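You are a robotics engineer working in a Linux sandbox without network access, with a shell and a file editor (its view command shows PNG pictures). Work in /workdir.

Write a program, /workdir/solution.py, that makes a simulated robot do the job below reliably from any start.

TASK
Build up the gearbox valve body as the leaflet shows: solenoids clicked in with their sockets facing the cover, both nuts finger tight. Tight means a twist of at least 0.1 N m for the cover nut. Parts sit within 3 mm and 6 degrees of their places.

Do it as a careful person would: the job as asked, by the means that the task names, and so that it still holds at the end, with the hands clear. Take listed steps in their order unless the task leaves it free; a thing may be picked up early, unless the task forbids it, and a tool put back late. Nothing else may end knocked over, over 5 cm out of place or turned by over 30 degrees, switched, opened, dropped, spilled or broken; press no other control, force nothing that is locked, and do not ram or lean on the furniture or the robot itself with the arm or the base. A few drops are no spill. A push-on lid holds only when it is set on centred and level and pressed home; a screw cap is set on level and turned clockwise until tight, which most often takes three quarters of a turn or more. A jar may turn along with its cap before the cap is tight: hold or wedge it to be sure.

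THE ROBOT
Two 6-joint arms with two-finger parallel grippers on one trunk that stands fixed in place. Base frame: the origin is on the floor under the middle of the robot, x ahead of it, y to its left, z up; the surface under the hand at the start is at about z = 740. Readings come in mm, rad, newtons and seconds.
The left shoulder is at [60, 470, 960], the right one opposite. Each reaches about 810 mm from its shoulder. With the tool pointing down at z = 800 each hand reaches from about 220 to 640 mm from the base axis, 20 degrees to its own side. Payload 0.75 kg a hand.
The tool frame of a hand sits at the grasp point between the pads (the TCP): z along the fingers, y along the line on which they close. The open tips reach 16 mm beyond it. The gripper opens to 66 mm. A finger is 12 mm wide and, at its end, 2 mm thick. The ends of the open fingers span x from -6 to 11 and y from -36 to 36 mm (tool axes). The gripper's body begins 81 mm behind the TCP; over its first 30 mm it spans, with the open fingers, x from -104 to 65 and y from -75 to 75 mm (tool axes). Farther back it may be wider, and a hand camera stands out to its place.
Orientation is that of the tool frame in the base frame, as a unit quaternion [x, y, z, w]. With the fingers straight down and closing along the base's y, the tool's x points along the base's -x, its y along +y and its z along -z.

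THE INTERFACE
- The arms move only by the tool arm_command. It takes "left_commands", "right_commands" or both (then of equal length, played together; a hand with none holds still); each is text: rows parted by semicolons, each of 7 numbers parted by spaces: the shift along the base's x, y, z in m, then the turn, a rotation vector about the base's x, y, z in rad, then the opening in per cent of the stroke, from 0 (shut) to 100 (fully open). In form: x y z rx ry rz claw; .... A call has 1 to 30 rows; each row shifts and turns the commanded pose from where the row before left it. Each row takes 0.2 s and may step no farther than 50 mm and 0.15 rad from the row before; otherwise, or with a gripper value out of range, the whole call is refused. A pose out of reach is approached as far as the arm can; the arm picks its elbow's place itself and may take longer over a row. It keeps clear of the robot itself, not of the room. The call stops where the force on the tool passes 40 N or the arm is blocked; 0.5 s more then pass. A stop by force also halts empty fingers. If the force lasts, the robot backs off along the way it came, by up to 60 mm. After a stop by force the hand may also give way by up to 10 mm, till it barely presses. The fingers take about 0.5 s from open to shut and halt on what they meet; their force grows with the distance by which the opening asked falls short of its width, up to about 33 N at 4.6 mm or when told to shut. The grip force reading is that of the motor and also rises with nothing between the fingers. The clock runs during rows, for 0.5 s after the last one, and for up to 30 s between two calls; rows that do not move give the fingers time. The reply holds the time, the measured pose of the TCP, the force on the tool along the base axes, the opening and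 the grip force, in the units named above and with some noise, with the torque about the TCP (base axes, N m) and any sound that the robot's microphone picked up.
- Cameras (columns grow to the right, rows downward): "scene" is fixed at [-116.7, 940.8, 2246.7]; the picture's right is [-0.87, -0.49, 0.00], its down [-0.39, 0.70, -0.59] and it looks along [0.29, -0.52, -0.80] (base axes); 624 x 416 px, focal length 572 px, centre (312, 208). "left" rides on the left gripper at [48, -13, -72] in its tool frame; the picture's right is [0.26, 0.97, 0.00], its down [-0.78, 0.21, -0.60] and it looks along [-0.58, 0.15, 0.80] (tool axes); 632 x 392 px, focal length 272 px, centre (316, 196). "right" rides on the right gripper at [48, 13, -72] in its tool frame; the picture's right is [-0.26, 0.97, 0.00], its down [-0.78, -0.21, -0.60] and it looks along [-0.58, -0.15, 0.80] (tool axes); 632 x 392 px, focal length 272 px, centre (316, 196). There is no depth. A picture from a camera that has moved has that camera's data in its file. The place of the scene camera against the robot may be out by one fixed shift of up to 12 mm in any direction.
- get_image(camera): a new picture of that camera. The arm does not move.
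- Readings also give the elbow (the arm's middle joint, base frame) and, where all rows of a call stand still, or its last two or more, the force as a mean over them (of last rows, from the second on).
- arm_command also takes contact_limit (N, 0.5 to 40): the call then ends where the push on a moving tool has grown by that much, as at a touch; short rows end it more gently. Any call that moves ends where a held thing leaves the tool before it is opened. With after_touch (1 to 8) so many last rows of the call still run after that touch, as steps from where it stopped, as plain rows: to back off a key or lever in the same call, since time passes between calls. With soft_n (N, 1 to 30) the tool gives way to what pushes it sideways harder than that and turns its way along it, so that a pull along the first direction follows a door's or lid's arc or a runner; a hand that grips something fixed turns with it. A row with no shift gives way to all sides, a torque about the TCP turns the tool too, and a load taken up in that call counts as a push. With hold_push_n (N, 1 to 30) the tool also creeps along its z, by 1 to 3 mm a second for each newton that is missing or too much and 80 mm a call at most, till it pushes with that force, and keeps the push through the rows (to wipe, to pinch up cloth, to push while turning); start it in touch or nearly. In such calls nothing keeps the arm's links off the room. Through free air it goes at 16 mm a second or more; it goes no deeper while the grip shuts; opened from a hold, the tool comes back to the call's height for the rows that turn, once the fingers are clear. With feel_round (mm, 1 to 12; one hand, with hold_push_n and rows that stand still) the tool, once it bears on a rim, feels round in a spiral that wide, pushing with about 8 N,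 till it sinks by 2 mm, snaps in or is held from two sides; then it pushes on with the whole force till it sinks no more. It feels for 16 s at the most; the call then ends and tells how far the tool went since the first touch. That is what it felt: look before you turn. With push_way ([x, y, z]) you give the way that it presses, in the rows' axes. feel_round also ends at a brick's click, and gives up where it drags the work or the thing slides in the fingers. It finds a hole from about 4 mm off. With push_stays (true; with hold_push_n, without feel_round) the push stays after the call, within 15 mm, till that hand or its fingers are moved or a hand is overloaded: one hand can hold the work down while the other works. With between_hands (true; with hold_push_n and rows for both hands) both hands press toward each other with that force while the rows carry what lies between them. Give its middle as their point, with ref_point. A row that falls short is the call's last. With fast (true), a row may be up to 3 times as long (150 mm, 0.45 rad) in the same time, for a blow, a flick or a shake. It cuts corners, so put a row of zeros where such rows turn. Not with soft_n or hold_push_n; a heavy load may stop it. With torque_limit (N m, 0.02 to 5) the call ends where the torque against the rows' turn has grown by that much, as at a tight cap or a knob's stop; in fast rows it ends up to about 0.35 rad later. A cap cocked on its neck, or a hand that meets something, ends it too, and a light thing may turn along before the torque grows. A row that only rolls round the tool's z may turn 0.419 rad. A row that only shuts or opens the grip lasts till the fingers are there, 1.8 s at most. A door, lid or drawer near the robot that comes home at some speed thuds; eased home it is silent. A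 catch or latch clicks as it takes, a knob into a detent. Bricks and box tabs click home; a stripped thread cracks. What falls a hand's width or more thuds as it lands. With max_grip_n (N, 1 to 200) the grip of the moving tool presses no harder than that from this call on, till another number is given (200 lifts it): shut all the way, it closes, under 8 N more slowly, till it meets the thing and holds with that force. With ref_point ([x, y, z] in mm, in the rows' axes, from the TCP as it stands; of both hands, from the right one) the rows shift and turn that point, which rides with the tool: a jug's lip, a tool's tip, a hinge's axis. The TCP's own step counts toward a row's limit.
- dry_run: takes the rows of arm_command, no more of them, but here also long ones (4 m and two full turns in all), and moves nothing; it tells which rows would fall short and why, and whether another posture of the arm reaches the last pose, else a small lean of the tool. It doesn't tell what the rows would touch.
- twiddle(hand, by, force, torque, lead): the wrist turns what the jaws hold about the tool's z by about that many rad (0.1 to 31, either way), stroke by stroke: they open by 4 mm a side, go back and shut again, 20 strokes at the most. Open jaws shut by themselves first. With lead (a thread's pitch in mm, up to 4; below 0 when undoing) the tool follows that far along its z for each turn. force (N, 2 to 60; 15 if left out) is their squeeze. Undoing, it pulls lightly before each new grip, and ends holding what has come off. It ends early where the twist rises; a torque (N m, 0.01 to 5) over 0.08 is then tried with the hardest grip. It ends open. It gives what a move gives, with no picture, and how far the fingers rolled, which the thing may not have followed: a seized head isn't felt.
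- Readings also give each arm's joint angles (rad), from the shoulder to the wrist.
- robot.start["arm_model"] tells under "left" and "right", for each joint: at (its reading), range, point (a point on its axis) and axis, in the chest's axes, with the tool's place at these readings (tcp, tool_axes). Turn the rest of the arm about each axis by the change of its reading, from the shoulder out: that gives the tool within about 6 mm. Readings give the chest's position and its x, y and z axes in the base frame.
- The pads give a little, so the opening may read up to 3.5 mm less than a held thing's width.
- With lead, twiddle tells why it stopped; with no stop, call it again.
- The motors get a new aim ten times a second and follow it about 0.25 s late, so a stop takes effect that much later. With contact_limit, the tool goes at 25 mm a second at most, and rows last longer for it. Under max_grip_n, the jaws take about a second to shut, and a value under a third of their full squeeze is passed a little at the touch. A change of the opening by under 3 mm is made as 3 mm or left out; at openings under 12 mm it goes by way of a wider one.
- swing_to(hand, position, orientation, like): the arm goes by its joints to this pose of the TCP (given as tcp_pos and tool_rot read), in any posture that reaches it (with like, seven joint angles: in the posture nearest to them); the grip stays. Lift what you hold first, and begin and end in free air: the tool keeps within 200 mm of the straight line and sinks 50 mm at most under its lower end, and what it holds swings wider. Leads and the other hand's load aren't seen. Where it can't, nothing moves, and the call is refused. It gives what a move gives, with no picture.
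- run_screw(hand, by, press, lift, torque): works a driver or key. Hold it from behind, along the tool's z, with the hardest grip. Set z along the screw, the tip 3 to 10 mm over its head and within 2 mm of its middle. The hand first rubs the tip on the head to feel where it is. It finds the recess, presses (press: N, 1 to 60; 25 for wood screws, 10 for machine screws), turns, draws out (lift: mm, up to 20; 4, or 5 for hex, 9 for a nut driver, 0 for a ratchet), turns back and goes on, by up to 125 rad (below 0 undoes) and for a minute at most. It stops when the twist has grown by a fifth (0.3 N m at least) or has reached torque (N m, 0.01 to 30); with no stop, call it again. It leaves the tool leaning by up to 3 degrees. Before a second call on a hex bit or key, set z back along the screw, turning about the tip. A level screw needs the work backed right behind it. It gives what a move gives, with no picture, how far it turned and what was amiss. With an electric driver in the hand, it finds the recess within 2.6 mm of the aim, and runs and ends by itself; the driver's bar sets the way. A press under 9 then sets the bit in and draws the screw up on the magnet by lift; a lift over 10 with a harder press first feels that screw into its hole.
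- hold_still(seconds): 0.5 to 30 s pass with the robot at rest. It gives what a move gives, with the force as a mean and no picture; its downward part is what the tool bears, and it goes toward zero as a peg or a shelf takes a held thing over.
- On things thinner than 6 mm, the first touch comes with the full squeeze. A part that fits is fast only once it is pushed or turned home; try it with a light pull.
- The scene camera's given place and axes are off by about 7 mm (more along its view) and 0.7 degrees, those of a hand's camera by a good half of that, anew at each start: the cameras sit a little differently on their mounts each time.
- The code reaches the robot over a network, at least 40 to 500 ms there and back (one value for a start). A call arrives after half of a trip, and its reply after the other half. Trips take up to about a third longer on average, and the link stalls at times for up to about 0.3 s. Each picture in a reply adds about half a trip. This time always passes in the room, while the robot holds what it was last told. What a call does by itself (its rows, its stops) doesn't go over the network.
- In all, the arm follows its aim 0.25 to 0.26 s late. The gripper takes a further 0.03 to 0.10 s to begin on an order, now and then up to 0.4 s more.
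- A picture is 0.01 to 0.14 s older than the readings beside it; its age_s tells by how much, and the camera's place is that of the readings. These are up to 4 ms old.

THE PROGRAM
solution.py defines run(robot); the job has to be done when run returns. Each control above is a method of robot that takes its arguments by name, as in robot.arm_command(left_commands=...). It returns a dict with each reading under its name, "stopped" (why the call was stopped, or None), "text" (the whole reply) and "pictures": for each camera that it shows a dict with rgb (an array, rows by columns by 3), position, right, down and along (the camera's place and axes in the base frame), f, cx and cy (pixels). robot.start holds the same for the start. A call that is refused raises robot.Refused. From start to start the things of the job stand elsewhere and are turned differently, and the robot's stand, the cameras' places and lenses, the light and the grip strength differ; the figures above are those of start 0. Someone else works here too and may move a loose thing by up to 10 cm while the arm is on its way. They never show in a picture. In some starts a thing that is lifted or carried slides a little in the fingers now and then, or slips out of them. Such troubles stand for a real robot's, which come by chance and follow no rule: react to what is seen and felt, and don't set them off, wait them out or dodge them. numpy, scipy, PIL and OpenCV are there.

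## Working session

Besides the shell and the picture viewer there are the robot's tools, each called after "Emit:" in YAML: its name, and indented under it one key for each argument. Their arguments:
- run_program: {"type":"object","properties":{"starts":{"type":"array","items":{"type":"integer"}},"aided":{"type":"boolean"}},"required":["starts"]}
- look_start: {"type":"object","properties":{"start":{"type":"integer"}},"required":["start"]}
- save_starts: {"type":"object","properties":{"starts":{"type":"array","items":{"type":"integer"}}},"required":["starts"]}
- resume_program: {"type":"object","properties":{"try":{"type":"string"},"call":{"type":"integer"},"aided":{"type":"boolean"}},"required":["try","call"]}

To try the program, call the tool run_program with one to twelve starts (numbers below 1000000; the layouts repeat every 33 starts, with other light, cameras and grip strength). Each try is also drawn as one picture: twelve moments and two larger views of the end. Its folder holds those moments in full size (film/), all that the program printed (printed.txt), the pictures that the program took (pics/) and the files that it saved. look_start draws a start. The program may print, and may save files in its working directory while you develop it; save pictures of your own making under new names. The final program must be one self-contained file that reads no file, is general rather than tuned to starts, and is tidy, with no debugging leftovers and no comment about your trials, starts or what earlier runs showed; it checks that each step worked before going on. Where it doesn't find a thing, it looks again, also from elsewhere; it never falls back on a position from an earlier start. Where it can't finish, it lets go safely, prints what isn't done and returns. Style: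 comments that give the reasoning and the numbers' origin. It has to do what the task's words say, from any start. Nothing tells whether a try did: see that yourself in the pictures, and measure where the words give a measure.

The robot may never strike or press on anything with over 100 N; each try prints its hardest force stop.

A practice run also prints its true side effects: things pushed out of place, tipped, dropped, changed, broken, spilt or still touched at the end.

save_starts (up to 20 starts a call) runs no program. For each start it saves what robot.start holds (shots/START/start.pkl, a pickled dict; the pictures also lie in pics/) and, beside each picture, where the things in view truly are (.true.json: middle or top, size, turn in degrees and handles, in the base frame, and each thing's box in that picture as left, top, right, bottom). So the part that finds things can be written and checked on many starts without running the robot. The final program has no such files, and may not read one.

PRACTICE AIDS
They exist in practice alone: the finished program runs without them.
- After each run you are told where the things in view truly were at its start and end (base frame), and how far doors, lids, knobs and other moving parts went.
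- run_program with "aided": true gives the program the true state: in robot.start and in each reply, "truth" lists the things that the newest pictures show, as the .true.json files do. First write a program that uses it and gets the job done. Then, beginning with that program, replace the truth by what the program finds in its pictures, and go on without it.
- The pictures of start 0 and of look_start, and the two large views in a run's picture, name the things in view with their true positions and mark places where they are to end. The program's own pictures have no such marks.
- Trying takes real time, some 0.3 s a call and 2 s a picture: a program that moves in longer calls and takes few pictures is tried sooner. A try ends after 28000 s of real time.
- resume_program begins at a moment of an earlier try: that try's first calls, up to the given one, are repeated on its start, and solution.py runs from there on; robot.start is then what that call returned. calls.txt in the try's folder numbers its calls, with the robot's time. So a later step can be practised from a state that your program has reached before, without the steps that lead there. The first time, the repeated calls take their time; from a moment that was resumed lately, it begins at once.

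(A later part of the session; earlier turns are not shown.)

```bash
cd /workdir; cat src/f_job.py
```

```text
# ---------------------------------------------------------------- the job

class Astray(Trouble):
    """A part is not where it was thought to be, so the bench has to be searched again."""


def slack(T, hand, point, shift, turn):
    """The covariance of a part at T that may shift and turn by so much along the hand's axes, about a point."""
    A = np.kron(np.eye(2), hand[:3, :3])
    A[:3, 3:] = np.cross(hand[:3, :3].T, T[:3, 3] - apply(hand, point)).T
    return A @ spread(*shift, *turn) @ A.T


class Job:
    def __init__(self, robot):
        self.robot, self.bench = robot, Bench()
        self.arms = [Arm(robot, "left"), Arm(robot, "right")]

    # -- getting about

    def resting(self, arm):
        return at(-170, -30 - 400 * arm.side, 210) @ pointing(0)

    def park(self, arm):
        if not arm.parked:
            self.travel(arm, self.resting(arm))
            arm.parked = True

    def travel(self, arm, T):
        """Straight up until the hand and its load are over everything, across, and straight down to T."""
        for other in self.arms:
            if other is not arm:
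                self.park(other)
        arm.parked = False
        points = np.vstack([HAND_POINTS, finger_points(arm.width)])
        if arm.part:
            corners = [(x, y * (half + radius), bottom) for x in (-15, 15) for y in (-1, 1) for _, _, _, half, radius, bottom, _ in arm.part.kind.solids]
            points = np.vstack([points, apply(arm.hold, corners)])

        def lacking(A):
            return max(0.0, CLEAR - apply(A, points)[:, 2].min())

        start = arm.tool()
        ends = [at(z=lacking(A)) @ A for A in (start, T)]
        sag = at(z=max(lacking(arm.tool(q)) for q in arm.arc(*ends, 30)))
        up, over = (sag @ A for A in ends)
        self.guard(arm, arm.follow(arm.line(start, up, 22) + arm.arc(up, over, 32) + arm.line(over, T, 18)))

    def guard(self, arm, went):
        """Checks a move that should have met nothing."""
        if arm.part and arm.width < arm.part.kind.width / 2:
            self.lose(arm)
        if not went:
            arm.swing(at(z=30) @ arm.tool())
            if arm.part and arm.width < arm.part.kind.width / 2:
                self.lose(arm)
            raise Trouble("the hand was stopped on its way")

    def lose(self, arm):
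        part, arm.part = arm.part, None
        self.bench.loose.remove(part)
        arm.opening = STROKE
        arm.swing(at(z=20) @ arm.tool())
        raise Astray(f"the {part.kind.name} slipped out of the fingers")

    # -- looking round

    def calibrate(self, arm):
        """Looks at the body with each wrist joint at several angles, which tells how far the readings are off."""
        s = -arm.side
        arm.swing(arm.facing((0, 30 * s, 0), pointing(arm.outward((0, 0))), 300, 130))
        arm.parked, views = False, []
        for y, roll, tilt, lean, distance in ((30, 0, 0, 0, 300), (40, 60, 0, 0, 210), (50, 0, 0, 22, 200), (60, 0, -20, 0, 220),
                                              (40, -60, 0, 0, 210), (50, 0, 0, -22, 200), (0, 0, 25, 0, 190), (70, 20, 0, 0, 160)):
            if views:
                azimuth = arm.outward((0, y * s))
                attitude = pointing(azimuth, tilt * DEG, lean * DEG) @ rz(roll * DEG * s)
                poses = [arm.facing((-back * np.cos(azimuth), y * s - back * np.sin(azimuth), 0), attitude, distance) for back in range(0, 200, 20)]
                arm.follow(arm.arc(arm.tool(), next(filter(arm.reaches, poses), poses[-1]), 40))
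            views.append(arm.look())
            fit = fit_body(views[-1], np.eye(4), spread(20, 20, 20, 0.1, 0.1, 0.1), (16, 12, 8, 5, 3, 2))
            if fit.share < 0.6 or not arm.sights:
                fit = search_body(views[-1])
            if fit.hits > 100:
                arm.learn(views[-1], fit)
            if len(views) == 5 and arm.sights:
                arm.learn_fingers(views)
        note(arm.name, len(arm.sights), arm.errors * ([1e3] * 6 + [1] * 3 + [1e3] * 3 + [1] * 3 + [1e3]))
        if len(arm.sights) < 4:
            raise Trouble("the valve body was not seen")
        arm.learn_tint(views)

    def view(self, arm, point, tilt, distance):
        """A picture with the point in the part of it that the open fingers leave free, or None if out of reach."""
        arm.opening = STROKE
        for more in range(0, 41, 5):
            T = arm.facing(point, pointing(0, tilt + more * DEG) @ rz(-15 * DEG * arm.side), distance, 75)
            if arm.reaches(T):
                self.travel(arm, T)
                return arm.look()
        return None

    def survey(self, arm):
        """Finds the loose parts on one arm's side of the body, row by row until all are there."""
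        bench = self.bench
        bench.loose = [part for part in bench.loose if part.kind.side != arm.name or part.stops]
        stock = collections.Counter((seat.kind, seat.paint) for seat in LEAFLET if seat.kind.side == arm.name)
        stock -= collections.Counter((part.kind, part.paint) for part in bench.loose + bench.fitted)
        known, seen = list(bench.loose), []
        middle = 300 if arm.name == "left" else -235
        for y, tilt in ((middle, 18), (middle + 110, 10), (middle - 110, 10), (middle, 30), (middle + 220, 18), (middle - 220, 18)):
            for x in range(285, 740, 90):
                view = self.view(arm, apply(arm.base(), (x, y, 755)), tilt * DEG, 290)
                for kind, paint in stock if view else ():
                    for fit in kind.find(view, paint, kind.stored, kind.floor, view.T[:2, 3] + [130, 0], 300):
                        self.record(seen, kind, paint, fit, view)
            bench.loose, missing = list(known), stock.copy()
            for part in sorted(seen, key=lambda part: -part.score):
                key = part.kind, part.paint
                if part.score > 0.3 and missing[key] and bench.clearance(apply(part.T, [(0, 0, -10)]), trays=False)[0] > 3:
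                    missing[key] -= 1
                    bench.loose.append(part)
            note('survey', arm.name, y, [(p.kind.name[:3], p.paint[:3], round(float(p.score), 2), p in bench.loose) for p in seen if p.score > .2], dict(+missing))
            if not +missing:
                break
        bench.trays += [post(*part.T[:2, 3], 34, TABLE, part.floor) for part in bench.loose if part not in known and part.floor > TABLE]

    @staticmethod
    def record(seen, kind, paint, fit, view):
        """Adds a sighting. Lookalikes, as on the leaflet, are at another height and so shift from view to view."""
        if fit.quality < 0.42:
            return
        part = next((part for part in seen if (part.kind, part.paint) == (kind, paint) and np.linalg.norm(gap(part.T, fit.T)[:2]) < 9), None)
        if part is None:
            part = Part(kind, paint, fit.T, kind.floor)
            part.best, part.view = 0, None
            seen.append(part)
        if part.view is not view:
            part.score += fit.quality - 0.3
        merit = fit.quality ** 3 / np.linalg.norm(view.T[:3, 3] - fit.T[:3, 3])
        if merit > part.best:
            part.best, part.T = merit, fit.T
        part.view = view

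    def check_body(self, arm, view):
        """Refines the calibration for the arm's present posture, if enough of the body shows."""
        fit = fit_body(view, np.eye(4), spread(1.5, 1.5, 1.5, 0.006, 0.006, 0.006), (5, 3, 2), lambda places: self.bench.hides(view, places))
        note('    body', fit.hits, fit.share, gap(np.eye(4), fit.T) * [1, 1, 1, 57, 57, 57])
        if fit.hits > 50 and fit.share > 0.6:
            arm.learn(view, fit)

    # -- handling

    def pick(self, carry):
        arm, part, kind = carry.arm, carry.part, carry.part.kind
        hand = carry.first @ inv(carry.hold)
        arm.opening = kind.width + 2 * kind.room
        self.travel(arm, at(z=kind.depth + 22) @ part.T @ hand)
        view = arm.look()
        fit = kind.track(view, part.T, spread(3, 3, 1.5, 0.004, 0.004, 0.12 if kind is NUT else 0.05), part.floor)
        sure = kind.sureness(view, part.paint, fit)
        note('  pick', view.id, fit.hits, fit.share, sure, gap(part.T, fit.T) * [1, 1, 1, 57, 57, 57])
        if sure < 0.5 or fit.hits < 20:
            self.bench.loose.remove(part)
            raise Astray(f"the {kind.name} is no longer where it was")
        part.T = at(*fit.T[:3, 3]) @ rz(heading(fit.T if kind.period else part.T))
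        T, tips = part.T @ hand, (kind.pad, 0, 12)
        self.guard(arm, arm.move(at(z=kind.depth + 4) @ T, 10))
        arm.settle(at(z=kind.depth + 4) @ T, tips, 1.5, 3.0)
        self.guard(arm, arm.move(T, 6))
        arm.settle(T, tips, 1.0, 1.0)
        note('    at', gap(T, arm.tool()) * [1, 1, 1, 57, 57, 57])
        width = arm.grip(0)
        note('    width', width, gap(T, arm.tool()) * [1, 1, 1, 57, 57, 57])
        # The pads give by up to 3.5 mm; a leaning grip or one over a nut's corners is wider.
        if not kind.width - 4 < width < kind.width * 1.17 + 0.5:
            arm.grip(kind.width + 2 * kind.room)
            arm.move(at(z=40) @ arm.tool(), 10)
            self.bench.loose.remove(part)
            raise Astray(f"the fingers closed at {width:.0f} mm on the {kind.name}")
        # The pads centre the part and square it up, except for a solenoid's turn about its own axis.
        off, axis = gap(carry.hold, inv(arm.tool()) @ part.T @ carry.first), carry.hold[:3, 2]
        turn = [0, off[4], 0] + axis * (axis @ off[3:]) * (kind is SOLENOID)
        arm.part, arm.hold = part, nudge(carry.hold, np.r_[off[0], 0, off[2], turn])
        lift = part.floor + kind.height - part.T[2, 3] + 5
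        if part.floor > TABLE and not arm.slide(arm.tool(), 0, lift, part.T[:3, 3], 20):
            self.guard(arm, True)
            self.let_go(arm, part.T, part.floor)
            raise Astray(f"the {kind.name} sticks")
        self.guard(arm, arm.move(at(z=10) @ arm.tool(), 6))

    def check_hold(self, arm, view):
        """Looks whether the part has slid in the fingers."""
        kind, T, pads = arm.part.kind, view.tool @ arm.hold, (arm.part.kind.pad, 0, 11)
        still = kind.track(view, T, slack(T, view.tool, pads, (0.6, 0.4, 0.6), (0.004, 0.012, 0.015)))
        slid = kind.track(view, T, slack(T, view.tool, pads, (3, 0.4, 4), (0.004, 0.08, 0.03)))
        note('    hold', view.id, still.hits, still.share, gap(arm.hold, inv(view.tool) @ still.T) * [1, 1, 1, 57, 57, 57], slid.hits, slid.share, gap(arm.hold, inv(view.tool) @ slid.T) * [1, 1, 1, 57, 57, 57])
        LOG.append(('hold', view.id, kind.name, T, still.T, slid.T))
        if slid.share > max(0.6, still.share + 0.12):
            arm.hold = inv(view.tool) @ slid.T
        elif still.share > 0.55:
            arm.hold = inv(view.tool) @ still.T

    def let_go(self, arm, T, floor):
        part, arm.part = arm.part, None
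        part.T, part.floor = T, floor
        arm.relax()
        arm.grip(min(STROKE, arm.width + 8))
        self.guard(arm, arm.move(at(z=part.kind.depth + 20) @ arm.tool(), 8))

    def set_down(self, carry):
        """Stands the part on the bench."""
        arm, seat = carry.arm, carry.seat
        self.travel(arm, at(z=10) @ seat.T @ carry.last @ inv(arm.hold))
        if not carry.grip[2]:
            self.check_hold(arm, arm.look())
        T = seat.T @ carry.last @ inv(arm.hold)
        arm.settle(at(z=8) @ T, tolerance=2.0, height=3.0)
        arm.follow(arm.line(at(z=8) @ T, at(z=-3) @ T, 3))
        note('    set down', gap(T, arm.tool()) * [1, 1, 1, 57, 57, 57])
        self.let_go(arm, seat.T @ carry.last, seat.floor)

    def tries(self, carry):
        """Holds the part's foot over the mouth of its seat, again and again, and yields the hand's pose for touching it.

        If the foot does not go in where it is seen to belong, it is tried on rings round that place.
        """
        arm, seat, kind = carry.arm, carry.seat, carry.part.kind
        mouth = np.r_[seat.T[:2, 3], seat.mouth]

        def touching(radius=0.0, angle=0.0):
            T = at(*mouth) @ at(radius * np.cos(angle), radius * np.sin(angle), kind.height) @ carry.last @ inv(arm.hold)
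            return arm.tipped(T, mouth) if kind is NUT else T

        self.travel(arm, at(z=7) @ touching())
        for radius, count in ((0, 2), (1.2, 3), (0, 1), (2.2, 6), (3.5, 6)):
            for angle in np.arange(count) * 2 * np.pi / count + radius:
                view = arm.look()
                self.check_body(arm, view)
                self.check_hold(arm, view)
                over, foot = at(z=4) @ touching(radius, angle), apply(arm.hold, (0, 0, -kind.height))
                self.guard(arm, arm.move(over, 6))
                arm.settle(over, foot, 0.7, 2.0)
                note('    over', radius, np.r_[apply(arm.tool(), foot) - apply(over, foot), 57 * gap(over, arm.tool())[3:]], arm.joints(over)[1])
                yield at(z=-4) @ over
                self.guard(arm, arm.move(at(z=7) @ touching(), 5))
        raise Trouble(f"the {kind.name} does not go in")

    def insert(self, carry, home):
        """Slides the part in and, if it is to stay, pushes it home."""
        arm, seat, kind = carry.arm, carry.seat, carry.part.kind
        for touch in self.tries(carry):
            arm.follow(arm.line(at(z=4) @ touch, at(z=-8) @ touch, 4))
            note('    inside', gap(touch, arm.tool()) * [1, 1, 1, 57, 57, 57], force(arm))
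            if -5 < gap(touch, arm.tool())[2] < -1.5:  # the arm may just be lagging
                arm.press(at(z=-7) @ touch, seat.T[:3, 3], 5)
            # A part that stands on the rim may also have given way in the fingers.
            self.check_hold(arm, arm.look())
            foot = apply(arm.tool() @ arm.hold, (0, 0, -kind.height))
            note('    foot', foot - np.r_[seat.T[:2, 3], seat.mouth], gap(touch, arm.tool())[2])
            if foot[2] < seat.mouth - 4:
                break
        T = seat.T @ carry.last @ inv(arm.hold)
        T = at(z=max(0, 1 - apply(T, finger_points(arm.width))[:, 2].min())) @ T  # the fingertips stay off the body
        arm.slide(T, gap(T, arm.tool())[2], 0, seat.T[:3, 3], min(15, kind.push))
        note('    down', gap(T, arm.tool()) * [1, 1, 1, 57, 57, 57], force(arm))
        self.push(arm, T, seat, kind.push if home else 4)
        self.let_go(arm, seat.T, seat.floor)

    @staticmethod
    def push(arm, T, seat, most):
        """Presses down in steps of about 6 N, up to most or until the part snaps in."""
        arm.way = np.sign(arm.joints(at(z=-10) @ T)[0] - arm.joints(T)[0] + 1e-4 * arm.way)
        for step in np.linspace(0, most, int(most / 7) + 2)[1:]:
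            if arm.snapped or not arm.press(T, seat.T[:3, 3], step):
                break
            note('    press', step, gap(T, arm.tool()) * [1, 1, 1, 57, 57, 57], force(arm), arm.width)

    def misfit(self, arm, part, seat):
        """How the part is off its seat (as for nudge), or None where it is not seen there."""
        view = arm.look()
        self.check_body(arm, view)
        fit = part.kind.track(view, seat.T, spread(0.6, 0.6, 4, 0.02, 0.02, 0.06 if part.kind is not NUT else 0.3), seat.floor)
        sure = part.kind.sureness(view, part.paint, fit)
        note('    misfit', view.id, fit.hits, fit.share, sure, gap(seat.T, fit.T) * [1, 1, 1, 57, 57, 57], np.sqrt(fit.cov[2, 2]))
        return gap(seat.T, fit.T) if sure > 0.45 else None

    def tamp(self, arm, part, seat, high, push):
        """Pushes the part down with the fingertips."""
        kind, options = part.kind, []
        for tilt in TILTS:
            tips = (4.5 + min(4.9, tilt / DEG), 0, 16.3)
            options += [(tilt, seat.T @ pointing(azimuth, tilt) @ inv(at(*tips)))
                        for azimuth in (np.arange(-30, 31, 10) * DEG if kind is PIPE else np.arange(-90, 91, 15) * DEG)]
        cost = self.bench.strain(arm, [T for _, T in options], kind.span, part) + [(tilt / (20 * DEG)) ** 2 for tilt, _ in options]
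        T = options[cost.argmin()][1]
        note('  tamp', high, push, cost.min(), options[cost.argmin()][0] / DEG)
        arm.opening = kind.span
        self.travel(arm, at(z=high + 6) @ T)
        arm.settle(at(z=high + 5) @ T, (4.5, 0, 16), 1.0, 2.5)
        arm.follow(arm.line(at(z=high + 5) @ T, T, 3))
        self.push(arm, T, seat, push)
        arm.relax()
        self.guard(arm, arm.move(at(z=15) @ arm.tool(), 8))
        arm.opening = kind.width + 2 * kind.room
        self.guard(arm, arm.move(at(z=15) @ arm.tool(), 8))

    def screw(self, carry):
        """Starts the nut on its stud and runs it down, five flats at a stroke."""
        arm, seat = carry.arm, carry.seat
        first, last = -150 * DEG * arm.side, 150 * DEG * arm.side  # readings of the last joint; clockwise from above
        say = lambda t, T: note('    ' + t, gap(T, arm.tool())[:3], arm.q[5], force(arm), arm.reply[arm.name + '_moment'], arm.width)
        for touch in self.tries(carry):
            middle = arm.q[5]
            arm.follow(arm.line(at(z=4) @ touch, at(z=-6) @ touch, 4))
            say('on', touch)
            arm.roll(first)
            say('back', touch)
            arm.roll(last, 0.3)
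            say('forth', touch)
            touch = touch @ rz((last - arm.joints(touch)[0][5]) * arm.side)
            low = gap(touch, arm.tool())[2]
            arm.follow(arm.line(at(z=low) @ touch, at(z=low + 10) @ touch, 4))
            say('pull', touch)
            self.guard(arm, True)
            if gap(touch, arm.tool())[2] < low + 5:
                break
            arm.roll(middle)
        arm.relax()
        arm.part, carry.part.T = None, seat.T
        touch = touch @ rz((first - last) * arm.side)
        for stroke in range(1, 14):
            arm.grip(28)
            arm.roll(first)
            T = at(z=max(-1.5 - 1.04 * stroke, -8)) @ touch
            say('open', T)
            arm.settle(T, (0, 0, 11), 1.0, 1.5)
            arm.grip(0)
            say('shut', T)
            went = arm.roll(last, 0.3, torque_limit=0.25)
            say('turned', T)
            if not went:
                break
        arm.grip(28)
        arm.swing(at(z=35) @ arm.tool())
        arm.roll(0.0)

    def fit(self, seat):
        """Takes a part of the right sort to the seat, by way of stopovers where needed."""
        bench = self.bench
        for _ in range(8):
            parts = [part for part in bench.loose if (part.kind, part.paint) == (seat.kind, seat.paint)]
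            try:
                if not parts:
                    raise Astray(f"no {seat.paint} {seat.kind.name} was found")
                carry = plan(bench, self.arms, [part for part in parts if part.stops] or parts, seat)
                arm, part = carry.arm, carry.part
                note(seat.kind.name, seat.paint, arm.name, 'stop' if carry.seat is not seat else '', carry.seat.T[:2, 3], carry.grip / DEG, carry.cost, heading(carry.first) / DEG, heading(carry.last) / DEG, 'call', self.robot.n)
                self.pick(carry)
                arm.snapped = False
                if carry.seat is not seat:
                    part.stops += 1
                    self.set_down(carry) if carry.seat.mouth == TABLE else self.insert(carry, False)
                    continue
                self.screw(carry) if seat.kind is NUT else self.insert(carry, True)
                bench.loose.remove(part)
                bench.fitted.append(part)
                off = self.misfit(arm, part, seat)
                if seat.kind is SOLENOID and not arm.snapped or seat.kind not in (SOLENOID, NUT) and off is not None and off[2] > 1.2:
                    self.tamp(arm, part, seat, max(off[2], 0) if off is not None else 8, 33 if seat.kind is SOLENOID else 25 if seat.kind is not SPRING else 4)
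                    self.misfit(arm, part, seat)
                return
            except Astray as trouble:
                note('ASTRAY', trouble)
                self.survey(next(arm for arm in self.arms if arm.name == seat.kind.side))
        raise Trouble(f"the {seat.paint} {seat.kind.name} could not be brought to its place")

    def prepare(self):
        for arm in self.arms[::-1]:
            arm.swing(self.resting(arm))
            arm.parked = True
        for arm in self.arms:
            arm.errors[12:] = self.arms[0].errors[12:]
            self.calibrate(arm)
            self.survey(arm)
            self.park(arm)
```

```bash
cd /workdir; cat src/e_plan.py; cat src/x7.py src/x9.py src/z_dev.py; cat tmp/n.sh
```

```text
# ---------------------------------------------------------------- what stands where, and how to reach it

class Part:
    """A part and where it is; floor is the height of what it stands in or on."""

    def __init__(self, kind, paint, T, floor):
        self.kind, self.paint, self.T, self.floor = kind, paint, T, floor
        self.score, self.stops = 0.0, 0  # how surely it was seen; how often it has been set down on the way


class Seat:
    """A place for a part. Its foot enters there at the height of mouth, and it shows from floor up."""

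    def __init__(self, kind, paint, place, top, mouth=0.0, floor=None):
        self.kind, self.paint, self.T, self.mouth = kind, paint, at(*place, top), mouth
        self.floor = mouth if floor is None else floor


# The leaflet's steps in their order, with the colours as it shows them from the robot's left to its right. The
# solenoids go in from the far end, so that a vacant hole is at hand to pass them from one arm to the other.
LEAFLET = ([Seat(SOLENOID, paint, hole, 44) for hole, paint in zip(SOLENOID_HOLES, ("blue", "yellow", "yellow", "green", "blue", "orange"))][::-1]
           + [Seat(SCREEN, "black", hole, 16) for hole in SCREEN_HOLES] + [Seat(PIPE, "brass", np.mean(PIPE_HOLES, 0), 28.6)]
           + [Seat(PISTON, "grey", bore, 8) for bore in BORES]
           + [Seat(SPRING, paint, bore, 20.5, 8) for bore, paint in zip(BORES, ("red", "white", "purple"))]
           + [Seat(COVER, "grey", BORES[1], 28, STUD_TOP, 0)] + [Seat(NUT, "brass", stud, 41, STUD_TOP, 28) for stud in STUDS])

BODY = [post(2.7, 0, 8, TABLE, 0, (64, 127)), post(2.7, 0, 4, TABLE, -25, (78, 143)), post(2.7, 0, 4, TABLE, -38, (12, 162)),
        *(post(*stud, 4, 0, STUD_TOP) for stud in STUDS)]
STOPOVER_COST = 4.0
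CLEAR = 60.0  # a height that is over all things on the bench; the solenoids' tops are at 44


def finger_points(opening):
    z = np.r_[np.arange(16.3, -18, -4.2), -25, -33, -48, -60]
    low, high, thick = finger_section(z)
    return np.vstack([np.c_[low + u * (high - low), side * (opening / 2 + v * thick), z]
                      for u, v in ((0, 0), (1, 0), (0.1, 0.8), (0.5, 1), (0.9, 0.8)) for side in (-1, 1)])


# The fingers' rail, the camera and the housing, as seen from the fingers (tool frame).
HAND_POINTS = np.array([*itertools.product((-24, 0, 24), np.linspace(-76, 76, 9), [-74]), *itertools.product((44, 66), (-24, -8, 8, 24), (-70, -92)),
                        *itertools.product(np.linspace(-106, -40, 4), (-28, 0, 28), [-95])], float)


class Bench:
    """The things on the bench, as far as they are known."""

    def __init__(self):
        self.loose, self.fitted, self.trays = [], [], []

    def clearance(self, points, skip=None, body=BODY, trays=True):
        """How far the points keep from everything but skip."""
        things = [(part.T, part.kind.solids) for part in self.loose + self.fitted if part is not skip]
        flat = points.reshape(-1, 3)
        gaps = distances(flat, body + self.trays * trays)
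        for T, solids in things:
            near = np.flatnonzero((flat[:, 2] < T[2, 3] + 40) & (abs(flat[:, :2] - T[:2, 3]).max(1) < 130))
            gaps[near] = np.minimum(gaps[near], distances(apply(inv(T), flat[near]), solids))
        return gaps.reshape(points.shape[:-1])

    def hides(self, view, places):
        """Which places on the body the fingers or a part hide."""
        rays = places[:, None] + (view.T[:3, 3] - places)[:, None] / view.T[2, 3] * np.arange(2, 48, 4.0)[:, None]
        return behind_fingers(view, places) | (self.clearance(rays, body=BODY[3:]).min(1) < 1.5)

    def strain(self, arm, poses, opening, skip=None):
        """A cost for having the hand at each of the poses: about 1 for each thing that is slightly awkward."""
        q, reach = (np.array(column) for column in zip(*map(arm.joints, poses)))
        # Towards full reach the elbow follows less and less exactly.
        cost = (np.maximum(reach - 560, 0) / 15) ** 2 + (q[:, 5] / 2) ** 2
        cost[(reach > LONGEST_REACH - 2) | (q < JOINT_LOW + 0.05).any(1) | (q > JOINT_HIGH - 0.05).any(1)] = np.inf
        live = np.flatnonzero(np.isfinite(cost))
        if len(live):
            fingers, hand = (np.array([apply(poses[i], points) for i in live]) for points in (finger_points(opening), HAND_POINTS))
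            # The tips have to come close to what the part stands on, so their last 8 mm are not counted.
            fingers[..., 2] = np.maximum(fingers[..., 2], fingers[..., 2].min(1, keepdims=True) + 8)
            fingers = self.clearance(fingers, skip).min(1)
            hand = np.minimum(self.clearance(hand, skip), hand[..., 2] - TABLE).min(1)
            cost[live] += (np.maximum(5 - fingers, 0) / 1.5) ** 2 + (np.maximum(15 - hand, 0) / 4) ** 2
        return cost

    def grips(self, arm, part, T, room):
        """For each way to grip the part, the least cost of having it at T, and the turn of the part that gives it."""
        kind = part.kind
        hands = [inv(kind.hold(*grip)) for grip in kind.grips]
        poses = [T @ rz(turn) @ hand for hand in hands for turn in kind.turns()]
        if kind is NUT and T[2, 3] > 0:
            poses = [arm.tipped(A, T[:3, 3]) for A in poses]
        cost = self.strain(arm, poses, kind.width + 2 * room, part).reshape(len(hands), -1)
        return cost.min(1), kind.turns()[cost.argmin(1)]


class Carry:
    """The best way for one arm to take a part to a seat in one grip, given the costs of the grips at both ends."""

    def __init__(self, arm, part, seat, taking, leaving):
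        azimuth, tilt, lean = part.kind.grips.T
        cost = taking[0] + leaving[0] + (tilt / (20 * DEG)) ** 2 + (lean / (10 * DEG)) ** 2
        if part.kind is SOLENOID:
            cost += (azimuth / (18 * DEG)) ** 4
        if seat.mouth > TABLE:  # a leaning grip is not exact enough to fit a part, and a nut is screwed on from above
            cost[(lean != 0) | (tilt > 0) & (part.kind is NUT)] = np.inf
        best = cost.argmin()
        self.arm, self.part, self.seat, self.cost, self.grip = arm, part, seat, cost[best], part.kind.grips[best]
        self.hold, self.first, self.last = part.kind.hold(*self.grip), rz(taking[1][best]), rz(leaving[1][best])


def stopovers(bench, part):
    """Free places where a part can be stood to change arms or grip: in front of the body, or in a vacant hole."""
    kind = part.kind
    if kind is SOLENOID:
        seats = [Seat(kind, part.paint, seat.T[:2, 3], 44) for seat in LEAFLET if seat.kind is kind and seat.paint != part.paint]
        return [seat for seat in seats if bench.clearance(apply(seat.T, [(0, 0, -5)]), part)[0] > 20]
    seats = [Seat(kind, part.paint, (-165, y), TABLE + kind.height, TABLE) for y in range(-120, 121, 40)]
    foot = np.vstack([circle(x, y + side * half, 3 - kind.height, across + radius, 12)[:, :3]
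                      for x, y, across, half, radius, _, _ in kind.solids for side in (-1, 0, 1)])
    return [seat for seat in seats if bench.clearance(apply(seat.T, foot), part).min() > 20]


def plan(bench, arms, parts, seat):
    """The next carry of one of the parts: straight to the seat, or to a stopover where that is much easier."""
    @functools.lru_cache(None)
    def grips(arm, part, place):
        return bench.grips(arm, part, place.T, part.kind.room if place is part else 3)

    def best(part, start, goal):
        return min((Carry(arm, part, goal, grips(arm, part, start), grips(arm, part, goal)) for arm in arms), key=lambda carry: carry.cost)

    direct = min((best(part, part, seat) for part in parts), key=lambda carry: carry.cost)
    options = [(direct.cost, direct)]
    if direct.cost > STOPOVER_COST:
        part = min(parts, key=lambda part: min(grips(arm, part, part)[0].min() for arm in arms))
        for stop in stopovers(bench, part):
            first = best(part, part, stop)
            options.append((first.cost + best(part, stop, seat).cost + STOPOVER_COST * 4 ** part.stops, first))
    cost, carry = min(options, key=lambda option: option[0])
    if cost > 80:
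        raise Trouble("no grip reaches both the part and its place")
    return carry
def run(robot):
    job = Job(robot)
    job.prepare()
    for seat in LEAFLET:
        job.fit(seat)
    for arm in job.arms: job.park(arm)
def run(robot):
    job = Job(robot)
    job.prepare()
    for seat in LEAFLET[-3:]:
        job.fit(seat)
    for arm in job.arms: job.park(arm)


# ---- development harness
import pickle as _pickle, traceback as _tb, time as _time
np.set_printoptions(suppress=True, linewidth=220, precision=2)
LOG = []
_TXT = []
def note(*a):
    _TXT.append(' '.join(str(np.round(x, 2)) if isinstance(x, (float, np.ndarray, np.floating)) else str(x) for x in a))
def force(a): return np.array(a.reply[a.name + '_wrist_force'])
class _Rec:
    def __init__(s, robot): s._r = robot; s.start = robot.start; s.Refused = robot.Refused; s.n = 0; s.t = 0
    def __getattr__(s, k):
        f = getattr(s._r, k)
        def call(**kw):
            r = f(**kw); s.n += 1; s.t = r.get('t', s.t)
            x = [l for l in r['text'].split('\n') if not l.startswith(('t:', 'left_', 'right_', 'chest', 'left joints', 'right joints', 'taken', 'stops so far', 'truth'))]
            if x or r.get('stopped'): note('  #%d t=%.1f' % (s.n, s.t), k, r.get('stopped'), x)
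            LOG.append(('call', s.n, k, kw, {a: b for a, b in r.items() if a not in ('pictures',)}))
            return r
        return call
_look = Arm.look
def _look2(self):
    v = _look(self); v.id = self.robot.n
    LOG.append(('view', v.id, self.name, cv2.imencode('.png', np.clip(v.rgb + .5, 0, 255).astype(np.uint8))[1], v.T.copy(), v.f, self.tool(), self.width, self.q.copy(), self.errors.copy()))
    return v
Arm.look = _look2
_run = run
def run(robot):
    t0 = _time.process_time()
    try: _run(_Rec(robot))
    except BaseException: note(_tb.format_exc()); print(_tb.format_exc()[-600:])
    finally:
        note('cpu', _time.process_time() - t0)
        _pickle.dump(LOG, open('log.pkl', 'wb')); open('notes.txt', 'w').write('\n'.join(_TXT) + '\n')
#!/bin/bash
sed 's/  */ /g; s/\[ /[/g; s/ \]/]/g' /workdir/runs/$1/notes.txt | cut -c1-${2:-230}
```

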